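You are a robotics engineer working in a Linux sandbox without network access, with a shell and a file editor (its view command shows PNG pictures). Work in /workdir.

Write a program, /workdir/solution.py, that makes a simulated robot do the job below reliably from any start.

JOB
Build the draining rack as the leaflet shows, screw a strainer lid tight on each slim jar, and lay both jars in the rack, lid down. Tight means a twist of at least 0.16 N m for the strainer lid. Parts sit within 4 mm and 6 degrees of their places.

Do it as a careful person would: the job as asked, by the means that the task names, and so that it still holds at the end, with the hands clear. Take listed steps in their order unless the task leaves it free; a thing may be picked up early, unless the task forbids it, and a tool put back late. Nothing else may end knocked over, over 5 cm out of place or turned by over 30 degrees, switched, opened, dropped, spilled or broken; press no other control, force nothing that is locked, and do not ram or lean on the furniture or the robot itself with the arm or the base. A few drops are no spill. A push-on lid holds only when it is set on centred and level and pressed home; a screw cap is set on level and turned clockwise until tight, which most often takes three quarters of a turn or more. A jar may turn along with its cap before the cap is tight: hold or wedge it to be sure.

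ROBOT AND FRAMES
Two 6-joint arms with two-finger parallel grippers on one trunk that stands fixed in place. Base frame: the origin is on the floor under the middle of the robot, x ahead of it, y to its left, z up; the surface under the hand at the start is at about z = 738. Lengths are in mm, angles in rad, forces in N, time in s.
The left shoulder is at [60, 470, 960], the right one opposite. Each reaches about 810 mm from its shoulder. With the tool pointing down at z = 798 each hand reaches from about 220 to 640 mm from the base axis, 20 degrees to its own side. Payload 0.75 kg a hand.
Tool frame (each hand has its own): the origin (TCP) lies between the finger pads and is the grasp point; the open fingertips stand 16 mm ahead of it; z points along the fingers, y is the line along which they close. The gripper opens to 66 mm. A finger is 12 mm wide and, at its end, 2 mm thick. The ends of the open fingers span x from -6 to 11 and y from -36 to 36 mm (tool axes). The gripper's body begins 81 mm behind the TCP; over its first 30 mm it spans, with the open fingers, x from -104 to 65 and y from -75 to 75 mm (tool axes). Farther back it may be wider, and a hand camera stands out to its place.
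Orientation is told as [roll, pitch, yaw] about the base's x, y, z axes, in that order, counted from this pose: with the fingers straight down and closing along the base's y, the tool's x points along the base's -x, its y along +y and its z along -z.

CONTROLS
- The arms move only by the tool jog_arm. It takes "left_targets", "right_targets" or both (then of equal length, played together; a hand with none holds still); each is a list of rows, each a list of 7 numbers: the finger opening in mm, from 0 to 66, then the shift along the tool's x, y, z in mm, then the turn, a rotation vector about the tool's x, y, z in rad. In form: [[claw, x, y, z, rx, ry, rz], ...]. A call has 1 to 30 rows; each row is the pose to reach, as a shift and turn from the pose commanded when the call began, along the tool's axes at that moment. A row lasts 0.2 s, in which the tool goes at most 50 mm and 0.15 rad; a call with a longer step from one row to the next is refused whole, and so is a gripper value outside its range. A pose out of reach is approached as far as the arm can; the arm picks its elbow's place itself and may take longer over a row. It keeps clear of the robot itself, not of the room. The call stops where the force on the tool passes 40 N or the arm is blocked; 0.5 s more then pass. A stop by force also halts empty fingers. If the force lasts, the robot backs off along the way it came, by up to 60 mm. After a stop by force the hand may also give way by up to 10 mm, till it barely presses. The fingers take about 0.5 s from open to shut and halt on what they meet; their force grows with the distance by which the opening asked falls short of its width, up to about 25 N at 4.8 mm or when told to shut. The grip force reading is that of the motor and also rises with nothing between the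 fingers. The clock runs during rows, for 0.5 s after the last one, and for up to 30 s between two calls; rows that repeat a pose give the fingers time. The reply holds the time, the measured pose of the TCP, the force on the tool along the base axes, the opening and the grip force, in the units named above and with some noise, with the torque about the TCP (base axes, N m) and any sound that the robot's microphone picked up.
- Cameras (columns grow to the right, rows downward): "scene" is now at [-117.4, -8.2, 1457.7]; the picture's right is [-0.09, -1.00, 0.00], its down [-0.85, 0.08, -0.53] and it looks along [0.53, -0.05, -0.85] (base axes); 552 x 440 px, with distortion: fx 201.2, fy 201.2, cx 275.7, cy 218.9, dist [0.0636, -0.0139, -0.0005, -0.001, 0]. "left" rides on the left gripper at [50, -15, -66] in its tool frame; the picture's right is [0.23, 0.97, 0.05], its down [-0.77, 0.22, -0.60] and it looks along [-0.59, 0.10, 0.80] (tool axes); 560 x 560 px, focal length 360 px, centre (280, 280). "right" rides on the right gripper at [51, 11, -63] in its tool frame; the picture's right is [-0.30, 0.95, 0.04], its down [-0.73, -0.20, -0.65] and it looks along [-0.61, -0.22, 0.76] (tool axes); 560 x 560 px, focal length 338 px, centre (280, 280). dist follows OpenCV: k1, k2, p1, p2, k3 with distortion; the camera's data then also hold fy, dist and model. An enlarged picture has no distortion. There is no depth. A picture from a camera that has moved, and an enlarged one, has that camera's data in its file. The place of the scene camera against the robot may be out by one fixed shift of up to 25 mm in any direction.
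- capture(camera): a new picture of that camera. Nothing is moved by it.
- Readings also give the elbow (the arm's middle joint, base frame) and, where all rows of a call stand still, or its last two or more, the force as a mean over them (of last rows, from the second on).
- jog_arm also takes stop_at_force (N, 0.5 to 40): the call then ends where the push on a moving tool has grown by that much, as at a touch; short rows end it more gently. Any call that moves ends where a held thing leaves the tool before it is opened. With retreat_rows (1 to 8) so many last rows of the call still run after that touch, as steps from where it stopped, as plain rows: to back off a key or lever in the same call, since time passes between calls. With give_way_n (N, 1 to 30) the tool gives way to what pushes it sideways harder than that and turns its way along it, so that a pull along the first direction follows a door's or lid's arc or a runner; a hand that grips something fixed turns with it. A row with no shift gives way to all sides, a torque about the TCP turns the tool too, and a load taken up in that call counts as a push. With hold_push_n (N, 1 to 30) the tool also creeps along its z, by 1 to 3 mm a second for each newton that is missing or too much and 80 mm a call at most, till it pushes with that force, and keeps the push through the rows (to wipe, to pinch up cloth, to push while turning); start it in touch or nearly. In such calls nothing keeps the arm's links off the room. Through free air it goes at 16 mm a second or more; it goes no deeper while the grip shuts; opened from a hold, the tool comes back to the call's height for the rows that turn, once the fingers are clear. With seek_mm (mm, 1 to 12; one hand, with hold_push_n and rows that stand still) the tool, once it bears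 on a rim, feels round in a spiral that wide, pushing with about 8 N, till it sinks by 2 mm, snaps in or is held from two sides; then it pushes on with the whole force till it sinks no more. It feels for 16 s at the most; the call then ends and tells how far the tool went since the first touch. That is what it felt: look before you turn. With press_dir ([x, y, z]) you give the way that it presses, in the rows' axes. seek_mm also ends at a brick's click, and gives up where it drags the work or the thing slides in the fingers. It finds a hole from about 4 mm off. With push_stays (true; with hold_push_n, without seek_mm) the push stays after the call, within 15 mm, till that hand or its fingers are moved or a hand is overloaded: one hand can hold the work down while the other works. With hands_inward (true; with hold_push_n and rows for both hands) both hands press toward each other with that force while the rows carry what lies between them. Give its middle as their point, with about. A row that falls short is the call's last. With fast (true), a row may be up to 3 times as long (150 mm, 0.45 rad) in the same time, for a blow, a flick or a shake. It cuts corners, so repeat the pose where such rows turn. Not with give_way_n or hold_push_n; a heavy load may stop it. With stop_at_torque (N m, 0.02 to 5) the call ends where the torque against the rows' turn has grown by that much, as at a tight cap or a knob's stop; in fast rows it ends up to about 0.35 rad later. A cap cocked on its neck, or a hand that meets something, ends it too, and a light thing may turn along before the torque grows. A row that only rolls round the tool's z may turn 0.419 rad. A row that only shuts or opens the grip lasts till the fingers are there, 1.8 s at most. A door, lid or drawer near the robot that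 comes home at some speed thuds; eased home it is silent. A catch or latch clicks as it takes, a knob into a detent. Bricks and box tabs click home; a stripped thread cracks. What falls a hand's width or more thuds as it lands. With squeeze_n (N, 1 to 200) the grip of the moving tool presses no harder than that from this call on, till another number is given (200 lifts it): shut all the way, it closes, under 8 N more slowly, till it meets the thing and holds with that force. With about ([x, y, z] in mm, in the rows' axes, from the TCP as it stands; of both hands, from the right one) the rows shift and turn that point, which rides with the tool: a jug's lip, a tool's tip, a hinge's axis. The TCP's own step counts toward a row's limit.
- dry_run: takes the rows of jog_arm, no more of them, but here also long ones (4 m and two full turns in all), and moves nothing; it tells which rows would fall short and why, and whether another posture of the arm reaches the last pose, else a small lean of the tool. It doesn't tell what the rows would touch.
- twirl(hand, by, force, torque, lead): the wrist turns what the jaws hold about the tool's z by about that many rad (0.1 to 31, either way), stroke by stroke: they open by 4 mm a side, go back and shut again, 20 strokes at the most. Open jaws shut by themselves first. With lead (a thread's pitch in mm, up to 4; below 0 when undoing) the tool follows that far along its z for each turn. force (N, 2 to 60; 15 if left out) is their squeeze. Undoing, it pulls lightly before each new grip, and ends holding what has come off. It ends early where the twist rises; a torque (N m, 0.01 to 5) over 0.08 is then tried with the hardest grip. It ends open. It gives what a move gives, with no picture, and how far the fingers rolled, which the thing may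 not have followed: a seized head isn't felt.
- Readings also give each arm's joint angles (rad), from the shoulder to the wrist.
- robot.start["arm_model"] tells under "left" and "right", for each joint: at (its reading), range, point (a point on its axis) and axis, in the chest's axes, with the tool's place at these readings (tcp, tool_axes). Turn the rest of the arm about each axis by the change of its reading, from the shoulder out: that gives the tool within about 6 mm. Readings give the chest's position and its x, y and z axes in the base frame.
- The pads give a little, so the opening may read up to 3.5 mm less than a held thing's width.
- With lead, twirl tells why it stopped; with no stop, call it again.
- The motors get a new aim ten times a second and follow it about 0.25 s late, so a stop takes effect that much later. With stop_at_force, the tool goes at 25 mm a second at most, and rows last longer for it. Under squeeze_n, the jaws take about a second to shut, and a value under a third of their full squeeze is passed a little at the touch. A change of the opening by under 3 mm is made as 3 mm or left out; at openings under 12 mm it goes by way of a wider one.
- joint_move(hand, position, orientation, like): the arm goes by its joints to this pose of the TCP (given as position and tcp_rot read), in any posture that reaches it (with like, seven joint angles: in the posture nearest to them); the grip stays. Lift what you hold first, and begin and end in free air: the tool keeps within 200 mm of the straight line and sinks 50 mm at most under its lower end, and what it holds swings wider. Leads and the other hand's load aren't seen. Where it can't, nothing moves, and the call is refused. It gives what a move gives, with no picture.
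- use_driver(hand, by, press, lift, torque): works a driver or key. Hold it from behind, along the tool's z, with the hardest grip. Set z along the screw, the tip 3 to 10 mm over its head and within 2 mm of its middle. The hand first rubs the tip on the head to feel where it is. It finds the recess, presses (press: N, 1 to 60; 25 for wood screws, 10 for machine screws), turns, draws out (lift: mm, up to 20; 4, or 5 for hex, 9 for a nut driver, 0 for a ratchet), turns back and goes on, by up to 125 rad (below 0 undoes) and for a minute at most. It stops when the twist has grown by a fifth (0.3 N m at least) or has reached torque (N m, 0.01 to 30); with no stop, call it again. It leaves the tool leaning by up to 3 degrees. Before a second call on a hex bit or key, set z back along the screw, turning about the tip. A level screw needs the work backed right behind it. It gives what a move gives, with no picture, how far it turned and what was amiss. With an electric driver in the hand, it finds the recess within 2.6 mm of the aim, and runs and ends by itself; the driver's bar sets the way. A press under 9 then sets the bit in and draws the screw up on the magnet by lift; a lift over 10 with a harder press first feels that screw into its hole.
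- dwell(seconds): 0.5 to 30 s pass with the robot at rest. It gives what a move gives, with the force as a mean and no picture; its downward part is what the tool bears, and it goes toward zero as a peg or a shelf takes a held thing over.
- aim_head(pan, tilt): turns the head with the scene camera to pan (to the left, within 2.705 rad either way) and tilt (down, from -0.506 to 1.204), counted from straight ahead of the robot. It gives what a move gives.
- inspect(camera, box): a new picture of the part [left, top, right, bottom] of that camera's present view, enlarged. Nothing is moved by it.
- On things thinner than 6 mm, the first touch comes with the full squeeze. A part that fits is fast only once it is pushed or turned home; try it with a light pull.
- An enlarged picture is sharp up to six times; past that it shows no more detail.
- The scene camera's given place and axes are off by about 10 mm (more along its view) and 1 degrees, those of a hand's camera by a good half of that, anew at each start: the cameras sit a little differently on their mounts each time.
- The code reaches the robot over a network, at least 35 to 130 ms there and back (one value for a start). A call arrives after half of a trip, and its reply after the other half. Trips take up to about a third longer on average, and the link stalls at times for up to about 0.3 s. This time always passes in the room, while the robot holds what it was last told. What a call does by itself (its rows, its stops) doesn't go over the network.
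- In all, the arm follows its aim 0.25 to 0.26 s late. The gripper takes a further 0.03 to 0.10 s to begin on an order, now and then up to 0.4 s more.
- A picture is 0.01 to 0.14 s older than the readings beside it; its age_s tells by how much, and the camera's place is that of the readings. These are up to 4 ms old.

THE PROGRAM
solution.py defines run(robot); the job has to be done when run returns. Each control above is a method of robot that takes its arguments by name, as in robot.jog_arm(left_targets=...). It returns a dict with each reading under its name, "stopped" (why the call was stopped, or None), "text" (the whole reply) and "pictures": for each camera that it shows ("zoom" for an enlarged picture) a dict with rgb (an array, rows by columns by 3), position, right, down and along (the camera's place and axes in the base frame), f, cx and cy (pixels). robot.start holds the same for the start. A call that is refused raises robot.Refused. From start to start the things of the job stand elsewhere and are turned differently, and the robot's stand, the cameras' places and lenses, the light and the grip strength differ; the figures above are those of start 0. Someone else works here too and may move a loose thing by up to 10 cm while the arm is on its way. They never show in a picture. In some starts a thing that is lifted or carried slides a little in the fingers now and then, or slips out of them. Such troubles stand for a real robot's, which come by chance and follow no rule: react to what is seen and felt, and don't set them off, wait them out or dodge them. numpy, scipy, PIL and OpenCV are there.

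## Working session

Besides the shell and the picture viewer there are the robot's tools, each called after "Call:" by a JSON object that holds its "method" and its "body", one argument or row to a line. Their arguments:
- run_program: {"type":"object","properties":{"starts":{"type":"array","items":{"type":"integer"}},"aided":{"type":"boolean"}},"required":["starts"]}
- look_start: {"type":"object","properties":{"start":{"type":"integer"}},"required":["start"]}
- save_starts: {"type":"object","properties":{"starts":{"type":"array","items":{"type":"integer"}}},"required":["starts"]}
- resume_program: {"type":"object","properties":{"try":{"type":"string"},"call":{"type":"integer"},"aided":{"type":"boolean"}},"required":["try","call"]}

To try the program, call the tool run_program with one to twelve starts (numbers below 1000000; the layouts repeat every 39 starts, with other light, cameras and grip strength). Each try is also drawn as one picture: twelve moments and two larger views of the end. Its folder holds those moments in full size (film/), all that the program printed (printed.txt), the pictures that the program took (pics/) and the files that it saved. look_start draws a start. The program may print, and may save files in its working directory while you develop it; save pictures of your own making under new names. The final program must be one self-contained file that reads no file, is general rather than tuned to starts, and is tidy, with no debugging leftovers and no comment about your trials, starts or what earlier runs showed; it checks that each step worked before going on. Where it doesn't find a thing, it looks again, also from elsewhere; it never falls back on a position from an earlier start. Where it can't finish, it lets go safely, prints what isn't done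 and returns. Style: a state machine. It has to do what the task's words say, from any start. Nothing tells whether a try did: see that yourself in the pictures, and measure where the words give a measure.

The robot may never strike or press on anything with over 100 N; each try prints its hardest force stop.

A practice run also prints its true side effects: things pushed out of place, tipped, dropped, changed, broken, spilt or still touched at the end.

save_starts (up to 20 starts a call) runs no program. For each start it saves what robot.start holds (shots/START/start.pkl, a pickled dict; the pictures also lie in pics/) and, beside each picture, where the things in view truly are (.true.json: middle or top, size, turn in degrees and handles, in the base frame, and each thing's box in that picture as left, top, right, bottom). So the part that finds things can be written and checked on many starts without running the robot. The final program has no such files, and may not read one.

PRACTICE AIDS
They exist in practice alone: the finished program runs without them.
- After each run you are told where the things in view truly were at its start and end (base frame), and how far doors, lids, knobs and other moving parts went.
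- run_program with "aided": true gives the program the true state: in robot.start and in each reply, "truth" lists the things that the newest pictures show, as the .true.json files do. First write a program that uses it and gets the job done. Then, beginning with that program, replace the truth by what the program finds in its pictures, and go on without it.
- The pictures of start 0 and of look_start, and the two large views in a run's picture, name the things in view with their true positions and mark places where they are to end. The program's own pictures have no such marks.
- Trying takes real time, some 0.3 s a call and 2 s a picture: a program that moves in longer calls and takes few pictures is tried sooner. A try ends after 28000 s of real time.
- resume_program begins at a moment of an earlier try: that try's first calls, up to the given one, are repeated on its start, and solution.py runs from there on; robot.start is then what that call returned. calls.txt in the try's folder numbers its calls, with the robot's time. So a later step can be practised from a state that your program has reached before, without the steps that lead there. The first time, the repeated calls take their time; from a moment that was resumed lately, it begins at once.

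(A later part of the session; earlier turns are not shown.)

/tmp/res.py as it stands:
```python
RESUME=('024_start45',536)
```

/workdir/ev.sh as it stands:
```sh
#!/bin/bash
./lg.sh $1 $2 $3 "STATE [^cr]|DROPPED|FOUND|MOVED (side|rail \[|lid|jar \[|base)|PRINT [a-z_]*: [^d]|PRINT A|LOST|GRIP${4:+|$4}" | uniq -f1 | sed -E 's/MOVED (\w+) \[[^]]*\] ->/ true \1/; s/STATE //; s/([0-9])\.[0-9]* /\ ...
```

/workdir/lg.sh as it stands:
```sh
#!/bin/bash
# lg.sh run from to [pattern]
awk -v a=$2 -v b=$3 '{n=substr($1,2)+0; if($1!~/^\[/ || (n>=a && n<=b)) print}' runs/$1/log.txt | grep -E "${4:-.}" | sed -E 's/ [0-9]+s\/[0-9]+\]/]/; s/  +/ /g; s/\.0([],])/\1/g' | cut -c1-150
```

```bash
cd /workdir; ./ev.sh 028_start80 380 520 'SLID|carried|REFUTED|UNSURE' | head -50
```

```text
[386] take_lid
[386] GRIP right lid [ 467 -237 16] [ 3 1 18]
[398] carried lid [473, -232, 760] -> [474, -231, 792] 76 0
[399] set_lid
[403] carried lid [474, -231, 792] -> [456, -78, 901] -123 2
[407] carried lid [456, -78, 901] -> [455, -76, 866] -123 1
[417] carried lid [455, -76, 866] -> [456, -77, 854] -123 0
[418] screw_lid
[452] carried lid [456, -77, 854] -> [455, -76, 849] 152 1
[455] put_jar_aside
[457] carried lid [455, -76, 849] -> [347, -227, 861] 150 1
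[457] carried jar [457, -76, 798] -> [347, -227, 811] -23 1
[462]  true jar [348, -229, 798] -22 0
[462]  true lid [348, -229, 848] 150 0
[464] take_jar
[465] GRIP right jar [ 566 -202 62] [ 0 0 77]
[477] carried jar [572, -197, 806] -> [574, -197, 817] -105 0
[478] stand_jar
[480] carried jar [574, -197, 817] -> [460, -79, 801] -107 8
[481] SLID jar [-21 -8 1 2 -1 -0 ]
[481] UNSURE jar [('s', 70, 0.46), ('r', 386, 0.28)]
[485]  true jar [521, -34, 772] -48 90
[488] REFUTED jar [('s', 129, 0.12)]
[488] LOST jar [483 -72 744]
[488] search
[500] REFUTED jar [('r', 330, 0.26), ('s', 156, 0.11)]
[500] FOUND jar [517 -41 28] tilt 91 ev 420 sh 0.68
[500] take_jar
[500] LOST jar [479 -78 771]
[500] PRINT take_jar: no hand gets at the jar as it seems to lie
[505] search
[517] take_jar
[517] LOST jar [477 -74 764]
[517] PRINT take_jar: no hand gets at the jar as it seems to lie
```

```bash
cd /workdir && n=$(grep -m1 "slot_side: the" runs/028_start84/log.txt | sed -E 's/^\[([0-9]+).*/\1/'); ./lg.sh 028_start84 $((n-40)) $((n+40)) 'STATE|FOOT|carried|MOVED|SLID|PRINT'
```

```text
[174] carried side [586, -342, 805] -> [585, -342, 838] 102.0 0
[175] STATE slot_side
[180] carried side [585, -342, 838] -> [300, 41, 849] 88.0 7
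[184] carried side [300, 41, 849] -> [303, 37, 827] 87.0 7
[185] FOOT_OFFSETS [ 1.31 -8.98 15.83 0.84 -7.87 32.64] lean -1.4
[188] carried side [303, 37, 827] -> [306, 37, 819] 87.0 3
[189] SLID side [ 0.7 4.4 -1.4 4.9 -0.3 0.3]
[189] FOOT_OFFSETS [ 2.24 -8.17 12.61 2.23 -8.06 17.96] lean -2.1
[192] carried side [306, 37, 819] -> [304, 38, 823] 87.0 6
[193] FOOT_OFFSETS [ 2.37 -9.4 11.86 1.85 -8.64 25.77] lean -0.9
[197] FOOT_OFFSETS [ 3.04 -9.54 11.85 3.26 -8.64 27.06] lean -1.8
[200] carried side [304, 38, 823] -> [307, 37, 819] 87.0 4
[201] SLID side [ 0.6 4.6 -1.4 4.8 -0.6 -0.1]
[201] FOOT_OFFSETS [ 3.34 -8.9 12.5 2.43 -8.77 18.24] lean -2.7
[204] carried side [307, 37, 819] -> [309, 36, 817] 86.0 3
[205] SLID side [-0. 6.4 -2.5 7.1 -0.4 -0.6]
[205] FOOT_OFFSETS [ 3.18 -8.82 12.28 -0.1 -8.78 13.01] lean -2.5
[208] carried side [309, 36, 817] -> [303, 38, 824] 88.0 7
[209] FOOT_OFFSETS [ 2.69 -9.48 12.03 1.92 -8.45 28.23] lean -2.0
[209] PRINT slot_side: the side does not find its slot
[209] STATE recover
[212] STATE check
[213] carried side [303, 38, 824] -> [303, 36, 849] 87.0 7
[215] STATE slot_side
[220] carried side [303, 36, 849] -> [302, 37, 840] 88.0 6
[224] carried side [302, 37, 840] -> [302, 37, 827] 88.0 7
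[225] FOOT_OFFSETS [ 0.79 -8.21 16.31 0.5 -7.27 31.8 ] lean -1.2
[228] carried side [302, 37, 827] -> [302, 36, 813] 88.0 6
[229] FOOT_OFFSETS [ 0.27 -7.82 2.55 0.29 -7.04 16.7 ] lean -1.1
[232] carried side [302, 36, 813] -> [295, 37, 812] 88.0 7
[233] FOOT_OFFSETS [ 0.35 -0.72 1.76 0.24 0.08 16.03] lean -1.1
[236] carried side [295, 37, 812] -> [297, 36, 809] 88.0 4
[237] FOOT_OFFSETS [-0.3 -0.33 0.98 -0.7 -0.01 10. ] lean -1.1
[240] carried side [297, 36, 809] -> [300, 36, 803] 88.0 1
[241] FOOT_OFFSETS [-0.48 0.31 -0.68 -0.68 0.32 0.44] lean -1.0
[247] MOVED side [300, 36, 803] -> [301, 39, 803] 88.0 3
[248] STATE check
```

```bash
cd /workdir && ls && wc -l src/* && df -h . | tail -1 && cat build.sh res.sh
```

```text
__pycache__
build.sh
data
dev
ev.sh
lg.sh
log.txt
mont.py
pics
py
res.sh
runs
shots
show.py
solution.py
src
start0
tab.py
    97 src/10_geometry.py
   148 src/20_shapes.py
   257 src/30_vision.py
   170 src/35_search.py
   250 src/40_estimate.py
   213 src/50_arm.py
   362 src/60_scene.py
   154 src/70_handling.py
   118 src/72_base.py
   129 src/74_sides.py
    80 src/76_rails.py
   285 src/78_jars.py
    47 src/80_mishaps.py
   160 src/90_job.py
  2470 total
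/dev/vda        252G   24G   58G  29% /
#!/bin/bash
cd /workdir; cat src/*.py "$@" > solution.py; python3 -m py_compile solution.py
#!/bin/bash
# res.sh run call [extra files]
echo "RESUME=('$1',$2)" > /tmp/res.py; shift; shift; /workdir/build.sh dev/harness.py /tmp/res.py "$@"
```

```bash
cd /workdir && cat src/74_sides.py src/78_jars.py
```

```text
# ---------------------------------------------------------------- standing the sides in their slots

SIDE_TOPS = ((25, 80), (32, 95), (0, 67), (38, 102), (-20, 57), (57, 102), (-54, 50))  # points of the top edge, best first
SIDE_OPENING = 13.0
SLOTS = (-SLOT_X, SLOT_X)
SLOT_DEPTH = SLOT_TOP - TRAY_FLOOR
FOOT = np.array([(0, 64.0, 0), (0, -64.0, 0)])


def foot_offsets(side, base, slot):
    """How far the foot's corners, first the one under the high end, are from their places in a slot."""
    return apply(inverse(base.place) @ side.place, FOOT) - FOOT - (slot, 0, TRAY_FLOOR)


def outward_lean(side, base, slot):
    return np.arcsin(side.place[:3, 2] @ base.place[:3, 0]) * np.sign(slot)


def stands_in_slot(scene, side, slot):
    within, lean = (10.0, 12 * DEG) if scene.covered(side) else (2.8, 5.5 * DEG)
    return np.abs(foot_offsets(side, scene.base, slot)).max() < within and abs(outward_lean(side, scene.base, slot)) < lean


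def slotted(scene):
    """For each slot the side that has been left in it, or None."""
    return {slot: next((side for side in scene.resting('side') if stands_in_slot(scene, side, slot)), None) for slot in SLOTS}


def side_pose(slot, height=0.0, inset=0.0, tilt=0.0, across=0.0):
    """A side's pose on the base, leaning a little inward, by the place of the foot corner under its high end."""
    R = rot_y(-np.sign(slot) * DEG) @ rot_x(-tilt * DEG)
    return pose(R, (slot + across, 64 - inset, TRAY_FLOOR + height)) @ shift(y=-64)


def open_slot(scene, arm, T, margin=0.02):
    """The first empty slot in which the arm can stand a side when the tool has the pose T on it, or None."""
    for slot in [slot for slot, side in slotted(scene).items() if not side]:
        goal = scene.base.place @ side_pose(slot) @ T
        if goal[2, 2] < -0.6 and min(arm.room(goal), arm.room(backed_off(goal, 70))) > margin:
            return slot
    return None


def top_grips(scene, arm, place):
    """Grips over a side's top edge, as deep as may be and best such that the arm gets it into a slot."""
    for (rank, (y, z)), lean, roll in product(enumerate(SIDE_TOPS), (0, -0.2, 0.2, -0.45, 0.45), (0, np.pi)):
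        fitting = open_slot(scene, arm, from_above((0, y, z - 24), roll, lean, 16), 0.07) is not None
        for depth in (32, 24, 17, 12):
            T = from_above((0, y, z - depth), roll, lean, 16)
            if z - depth >= 28 and HULLS['side'].gaps(inverse(T), HAND_CLOUD).min() >= 8:
                merit = 8 * fitting + depth / 8 - 0.3 * rank - 0.1 * roll - 3 * abs(lean)
                yield Grip(T, WIDTHS['side'], SIDE_OPENING, 70, merit)


def face_grips(scene, arm, place):
    """Also grips over a side's ends and foot, which leave the top free for the other hand."""
    yield from top_grips(scene, arm, place)
    for (y, z, angle), roll in product(((34, 22, -90), (-34, 18, 90), (-25, 28, 180), (40, 25, -135)), (0, np.pi)):
        T = pose(rot_x(angle * DEG), (0, y, z)) @ from_above((0, 0, 0), roll, 0, 16)
        yield Grip(T, WIDTHS['side'], SIDE_OPENING, 70, 4.5)


def side_grips(scene, arm, place):
    """A side that lies flat is pinched edgewise, one finger in a notch and the other at its end."""
    yield from face_grips(scene, arm, place)
    for (y, z), face, roll, lean, depth in product(NOTCHES, (-1, 1), (-1, 1), (0, -0.35, 0.35), (13, 8, 2)):
        wall, end = y + NOTCH_RADIUS * np.sign(y), 64 * np.sign(y)
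        T = pose(rot_y(face * np.pi / 2), (0, (wall + end) / 2, z + 4.5)) @ from_above((0, 0, 0), roll * np.pi / 2, lean, depth)
        yield Grip(T, abs(end - wall), abs(end - wall) + 8.5, 55, -5 - depth / 1.5 - 4 * abs(lean) - abs(y) / 40)


def take_side(scene):
    scene.take(scene.right, [side for side in scene.all('side') if side not in slotted(scene).values()], side_grips, 35)


def slot_side(scene):
    """Lets one foot corner find the slot, slides it to the slot's end and tips the side down."""
    arm, base = scene.carrier, scene.base
    helper, side, slot = scene.other(arm), arm.load, open_slot(scene, arm, inverse(arm.load.T))

    def move(*place, along=0.0, down=0.0):
        arm.line(arm.bringing(base.place @ side_pose(slot, *place)), 3.0, free=False, push=base.place[:3, :3] @ (0, along, -down))
        scene.measure((helper, None, arm), side, base)
        return foot_offsets(side, base, slot)

    scene.park(helper)
    scene.travel(arm, arm.bringing(base.place @ side_pose(slot, SLOT_DEPTH + 15, 8, 7)))
    scene.watch(helper, apply(base.place, (slot, 0, 45)), 90 * DEG, 40 * DEG)
    scene.measure((helper, None, arm), side, base)
    corner = move(SLOT_DEPTH + 4, 8, 7)[0]
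    for attempt in range(6):
        corner = move(3, 8, 7, -0.5 * attempt * np.sign(corner[0]))[0]
        if corner[2] < SLOT_DEPTH - 3 and abs(corner[0]) < 2.5:
            break
    else:
        raise Trouble('the side does not find its slot')
    for along in (0.5, 1.5, 2.5, 4, 6):
        if move(1.5, 1, 7, along=along)[0, 1] > -2.4 - along / 4 and move(1, 0.5, 3.5, along=along)[1, 2] < SLOT_DEPTH - 1.5:
            break
    else:
        raise Trouble('the side stays on the end of its slot')
    for down in (2, 4, 8):
        if move(0, 0, 0, down=down)[:, 2].max() < 1.8:
            break
    if not stands_in_slot(scene, side, slot):
        raise Trouble('the side does not go down into its slot')
    leave_side(scene, slot)


def leave_side(scene, slot):
    arm, side, base = scene.carrier, scene.carrier.load, scene.base
    for push in (10, 0):
        arm.line(arm.bringing(base.place @ side_pose(slot)), 3.0, free=False, push=-push * EZ)
    scene.let_go(arm, 24, 70, onto=base)
    side.loosen(doubt(0.5, (0.3, 2, 0.3)))
    scene.measure((scene.other(arm), None, arm), side, base)


def splayed(scene):
    """The slots whose sides lean outward so far that the rails' end caps would land on them."""
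    return [slot for slot, side in slotted(scene).items() if outward_lean(side, scene.base, slot) > 1.3 * DEG]


def right_side(scene):
    slot = splayed(scene)[0]
    scene.take(scene.right, [slotted(scene)[slot]], top_grips, 0)
    leave_side(scene, slot)


# ---------------------------------------------------------------- screwing the lids on

HOLD_HEIGHT, LID_GRIP_HEIGHT = 77.0, 18.5
STATIONS = [(x, y) for x in range(420, 480, 6) for y in range(-96, -20, 8)]
STROKE, MOST_LID_TILT = 140 * DEG, 5.5 * DEG
RISING, FIRM, TIGHT = 0.115, 0.26, 0.36  # torque readings (N m), which include up to 0.08 of the wrist's friction


def from_beside(bearing, pitch, height):
    """A grip round an upright axis, the hand pointing along a bearing and pitched down, its camera below."""
    return pose(rot_z(bearing) @ rot_y(pitch - np.pi / 2) @ DOWN, (0, 0, height))


STEADYING = from_beside(-90 * DEG, 2.5 * DEG, HOLD_HEIGHT) @ shift(z=-2.5)


def upright(thing):
    """A frame that stands like a round thing and is not turned."""
    return frame(thing.at, thing.place[:3, 2], EY)


def station_merit(scene, jar, T):
    """By how many mm a jar could stand off this place and still be held by the left hand while the right one turns over it."""
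    reach = min(400 * (scene.left.room(T @ STEADYING) - 0.01), 80 * (scene.right.room(T @ from_above((0, 0, 150), np.pi / 2)) + 0.08))
    if reach < 0:
        return -np.inf
    rooms = [scene.room(scene.left, T @ STEADYING @ shift(z=-back), FULL_OPEN, [jar, scene.right]) for back in (0, 12)]
    return min(*rooms, scene.standing_room(jar, T), reach)


def stationed(scene):
    """The open jars that stand where they can be closed."""
    return [jar for jar in scene.all('jar') if not jar.toppled and station_merit(scene, jar, upright(jar)) > 3]


def round_grips(arm, place, kind, merits, height, back, offset=np.eye(4)):
    """Grips all round a thing's axis, at the pitches for which there are merits; a hand best points away from its shoulder."""
    for (pitch, merit), bearing in product(merits.items(), np.arange(0, 360, 12) * DEG):
        T = from_beside(bearing, pitch * DEG, height) @ offset
        pointing = (place @ T)[:3, :3] @ (EZ - EX)
        aside = abs(wrap(heading(pointing) - heading(place[:3, 3] - SHOULDERS[arm.hand])))
        yield Grip(T, WIDTHS[kind], FULL_OPEN, back, merit - aside)


def jar_grips(scene, arm, place):
    yield from round_grips(arm, place, 'jar', {70: 0, 60: -1.5, 80: -3, 50: -4.5, 35: -6, 20: -8}, HOLD_HEIGHT, 70)
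    yield from round_grips(arm, place, 'jar', {40: -10}, HOLD_HEIGHT, 70, pose(rot_z(np.pi)))


def take_jar(scene):
    scene.take(scene.right, scene.all('jar'), jar_grips, 12)


def stand_jar(scene):
    arm, places = scene.carrier, [scene.table.place @ shift(x, y) for x, y in STATIONS]
    scene.set_down(arm, [(station_merit(scene, arm.load, T), T) for T in places], 70)


def hold_jar(scene):
    jar = stationed(scene)[0]
    grip = Grip(inverse(jar.place) @ upright(jar) @ STEADYING, WIDTHS['jar'], FULL_OPEN, 55)
    scene.watch(scene.right, jar.at + 60 * EZ, 75 * DEG, 45 * DEG)
    scene.close_in(scene.left, jar, grip, scene.right)
    scene.left.take_over(jar, grip)
    scene.measure((scene.right, None), jar)


def jar_is_steadied(scene):
    return scene.left.load in scene.all('jar') and angle_between(scene.left.place[:3, 2], STEADYING[:3, 2]) < 12 * DEG


def sits_on(lid, jar):
    T = inverse(jar.place) @ lid.place
    return norm(T[:2, 3]) < 4 and LID_TIGHT - 4 < T[2, 3] < LID_LOOSE + 2.5 and T[2, 2] > np.cos(5 * DEG)


def lid_is_set(scene):
    return jar_is_steadied(scene) and scene.right.load in scene.all('lid') and sits_on(scene.right.load, scene.left.load)


def lids_on(scene, jars):
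    """The lids that lie on the mouths of these jars, however askew."""
    return [lid for lid, jar in product(scene.all('lid'), jars) if norm(lid.middle - apply(jar.place, JAR_HEIGHT * EZ)) < 30]


def turning_grips(scene, arm, place):
    return round_grips(arm, place, 'lid', {90: 0}, LID_GRIP_HEIGHT, 50, shift(x=-3))


def lid_grips(scene, arm, place):
    """Besides the grips for turning a lid, those that only fetch it: slanting ones, and ones over its open end."""
    if arm is scene.right:
        yield from turning_grips(scene, arm, place)
    for end in (np.eye(4), pose(rot_x(np.pi), (0, 0, LID_HEIGHT))):
        for grip in round_grips(arm, place @ end, 'lid', {90: -5, 70: -7, 55: -9}, 4, 50, shift(x=-3, z=-16)):
            yield grip._replace(T=end @ grip.T)


def stray_lids(scene):
    """The lids that lie where the jar is to be held, or where the right hand cannot take them for turning."""
    begun = lids_on(scene, stationed(scene))
    return [lid for lid in scene.all('lid') if lid not in begun and (
        norm(lid.at[:2] - np.mean(STATIONS, axis=0)) < 110 or not scene.grip_options(scene.right, lid, turning_grips))]


def take_lid(scene):
    jar = scene.left.load
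    begun = lids_on(scene, [jar] if jar else [])
    rise = 0 if any(sits_on(lid, jar) for lid in begun) else 30
    scene.take(scene.right, begun or stray_lids(scene) or scene.all('lid'), lid_grips, rise)


def over_jar(scene, height, roll, aside=(0, 0)):
    """The right tool's pose that has the lid at a height over the held jar's bottom, with this roll of the wrist."""
    arm, over = scene.right, scene.left.load.place @ shift(*aside, height)
    return arm.bringing(over @ pose(rot_z(arm.tool.motor_angles(arm.bringing(over))[5] - roll)))


def lid_tilt(arm):
    """How far the held lid's axis is from that about which the wrist turns."""
    return angle_between(arm.load.T[:3, 2], -EZ)


def set_lid(scene):
    """Lowers the lid gently onto the neck; if it lands on the rim, it is slid to the middle or tried anew toward its raised side."""
    arm, lid, jar, cameras = scene.right, scene.right.load, scene.left.load, (scene.left, None, scene.right)
    scene.travel(arm, over_jar(scene, JAR_HEIGHT + 20, -STROKE))
    scene.measure(cameras, lid)
    aim = np.zeros(2)
    for _ in range(5):
        if lid_tilt(arm) > MOST_LID_TILT:
            return
        for _ in range(2):
            arm.reach(over_jar(scene, JAR_HEIGHT + 5, -STROKE, aim), 4.0, 0.7, 2)
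            scene.measure(cameras, lid)
        aside = aim
        for push in (0, 0, 1, 2):
            arm.line(over_jar(scene, LID_LOOSE - 0.5, -STROKE, aside), 2.0, free=False, push=-push * EZ)
            scene.measure(cameras, lid)
            lean, offset = (inverse(jar.place) @ lid.place)[:2, 2:].T
            if sits_on(lid, jar):
                return
            if norm(lean) > 3 * DEG:
                break
            aside = aside + 1.5 * (aim - offset)
        aim = aim / 2 - 1.6 * unit(lean if norm(lean) > 2 * DEG else offset)
        arm.withdraw(shift(z=14) @ arm.place, 4.0)
    raise Trouble('the lid does not go onto the neck')


def grip_lid_anew(scene, roll):
    """Opens the fingers, gives the wrist this roll and shuts them again, well down on the lid."""
    arm, lid = scene.right, scene.right.load
    height, slid = apply(inverse(scene.left.load.place), lid.at)[2], lid.T[2, 3] - LID_GRIP_HEIGHT
    way = [over_jar(scene, height, between) for between in np.linspace(arm.tool.q[5], roll, 36)]
    arm.line(way[0], 25.0, free=False)
    arm.grip(FULL_OPEN)
    arm.follow([arm.tool.motor_angles(T @ shift(z=z)) for T, z in zip(way, np.linspace(0, slid, len(way)))], free=False)
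    lid.T = shift(z=-slid) @ lid.T
    arm.shut(lid, WIDTHS['lid'])
    lid.loosen(lid.about_parent(SLIDING / 5))
    scene.measure((scene.left, arm), lid)


def screw_lid(scene):
    """Turns the lid clockwise step by step, in short steps once the twist rises, until it is tight."""
    arm, lid, jar = scene.right, scene.right.load, scene.left.load
    twists, turned = [0.0], 0.0
    while twists[-1] < TIGHT and sum(twist > FIRM for twist in twists) < 5:
        if turned > 1300 * DEG:
            raise Trouble('the lid does not get tight')
        if arm.tool.q[5] > STROKE:
            grip_lid_anew(scene, -STROKE)
        step = (5 if twists[-1] > RISING or max(twists) > 0.2 else 20) * DEG
        arm.line(over_jar(scene, LID_TIGHT + 1, arm.tool.q[5] + step), 25.0, free=False, push=-2 * EZ)
        twists.append(arm.reply['right_torque'][2])
        turned += step
    arm.line(over_jar(scene, LID_TIGHT, arm.tool.q[5] - 2 * DEG), 25.0, free=False)
    jar.loosen(jar.about_parent(SLIDING / 5))
    scene.measure((scene.left, None, arm), lid)
    if apply(inverse(jar.place), lid.at)[2] > LID_TIGHT + 3:
        raise Trouble('the lid jams before it is down')
    if lid.T[2, 3] > LID_GRIP_HEIGHT + 4:
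        grip_lid_anew(scene, arm.tool.q[5])
    join(scene, jar, lid)


def join(scene, jar, lid):
    """Makes one thing of a jar and its lid; the right hand keeps the first one, the left hand the second."""
    keeper = scene.left if scene.all('closed jar') else scene.right
    scene.things.remove(lid)
    jar.kind = 'closed jar'
    if keeper is scene.right:
        jar.put(keeper.tool, lid.T @ shift(z=-LID_TIGHT), doubt(1, (0.7, 0.7, 0)))
    keeper.load, scene.other(keeper).load = jar, None
    scene.let_go(scene.other(keeper), FULL_OPEN, 50)


# ---------------------------------------------------------------- laying the jars in the rack

BAYS = (BAY_X, -BAY_X)
JAR_AXIS = np.array([(0, 0, 20.0), (0, 0, 105.0)])


def bay_pose(bay):
    """A closed jar's pose on the base: lying on the upper two rails, its lid against the rings of the lowest."""
    R = rot_x(135 * DEG)
    low, middle = [R.T @ (bay, y, z + TRAY_FLOOR) for y, z in NOTCHES[:2]]
    return pose(R) @ shift(bay, middle[1] + ROD_RADIUS + JAR_RADIUS, low[2] - RING_RADIUS - LID_TIGHT - LID_HEIGHT)


def bay_offsets(jar, base, bay):
    """How far two points of the jar's axis are from their places in a bay."""
    return apply(inverse(base.place @ bay_pose(bay)) @ jar.place, JAR_AXIS) - JAR_AXIS


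def lies_in_bay(jar, base, bay):
    return np.abs(bay_offsets(jar, base, bay)).max() < 4


def bedded(scene):
    """For each bay the jar that has been left in it, or None."""
    return {bay: next((jar for jar in scene.resting('closed jar') if lies_in_bay(jar, scene.base, bay)), None) for bay in BAYS}


def laying_grips(scene, arm, place):
    return round_grips(arm, place, 'jar', {2.5: 0, 10: -1.5, 18: -3}, HOLD_HEIGHT, 55, shift(z=-2.5))


def closed_jar_grips(scene, arm, place):
    yield from laying_grips(scene, arm, place)
    yield from (grip._replace(merit=grip.merit - 16) for grip in jar_grips(scene, arm, place))


def put_jar_aside(scene):
    """Stands a closed jar where the hand can later take it from the side."""
    arm, jar, places = scene.carrier, scene.carrier.load, []
    for x, y in product((310, 340, 370), (-230, -260, -290)):
        T = scene.table.place @ shift(x, y * SIDE_SIGN[arm.hand])
        merit = max([option[0] for option in scene.grip_options(arm, jar, laying_grips, T)], default=-20)
        places.append((merit + scene.standing_room(jar, T) - norm(T[:3, 3] - jar.at) / 50, T))
    scene.set_down(arm, places, 40)


def take_closed_jar(scene):
    scene.take(scene.right, [jar for jar in scene.all('closed jar') if jar not in bedded(scene).values()], closed_jar_grips, 15)


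def bay_options(scene):
    """Rates the ways to lay the held jar into an empty bay."""
    arm, options = scene.carrier, []
    free = [bay for bay, lying in bedded(scene).items() if not lying]
    for (rank, bay), spin in product(enumerate(free), np.arange(0, 360, 3) * DEG):
        lie = bay_pose(bay) @ pose(rot_z(spin))
        T = arm.bringing(scene.base.place @ lie)
        ease = min(arm.room(T), arm.room(shift(z=40) @ T))
        if T[2, 2] < -0.3 and ease > 0:
            room = scene.room(arm, T, but=[scene.other(arm)], loaded=False)
            options.append((min(room, 6) + 100 * min(ease, 0.045) - 5 * rank, bay, lie))
    return options


def lay_jar(scene):
    arm, base = scene.carrier, scene.base
    helper, jar = scene.other(arm), arm.load
    scene.park(helper)
    bay, lie = best_of(bay_options(scene), 'the hand does not get at the bays')

    def move(height, step):
        arm.line(arm.bringing(base.place @ shift(z=height) @ lie), step, free=False)
        scene.measure((helper, None, arm), jar, base)
        return bay_offsets(jar, base, bay)

    scene.travel(arm, arm.bringing(base.place @ shift(z=35) @ lie), 25.0)
    scene.watch(helper, apply(base.place @ lie, JAR_AXIS[1]), 95 * DEG * SIDE_SIGN[helper.hand], 40 * DEG)
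    jar.loosen(jar.about_parent(SLIDING / 4))
    scene.measure((helper, None, arm), jar, base)
    for height in (18, 8, -1):
        move(height, 3.0)
    if not lies_in_bay(jar, base, bay):
        raise Trouble('the jar does not go down into its bay')
    scene.let_go(arm, FULL_OPEN, up=70, onto=base)
    scene.measure((helper, None, arm), jar, base)
```

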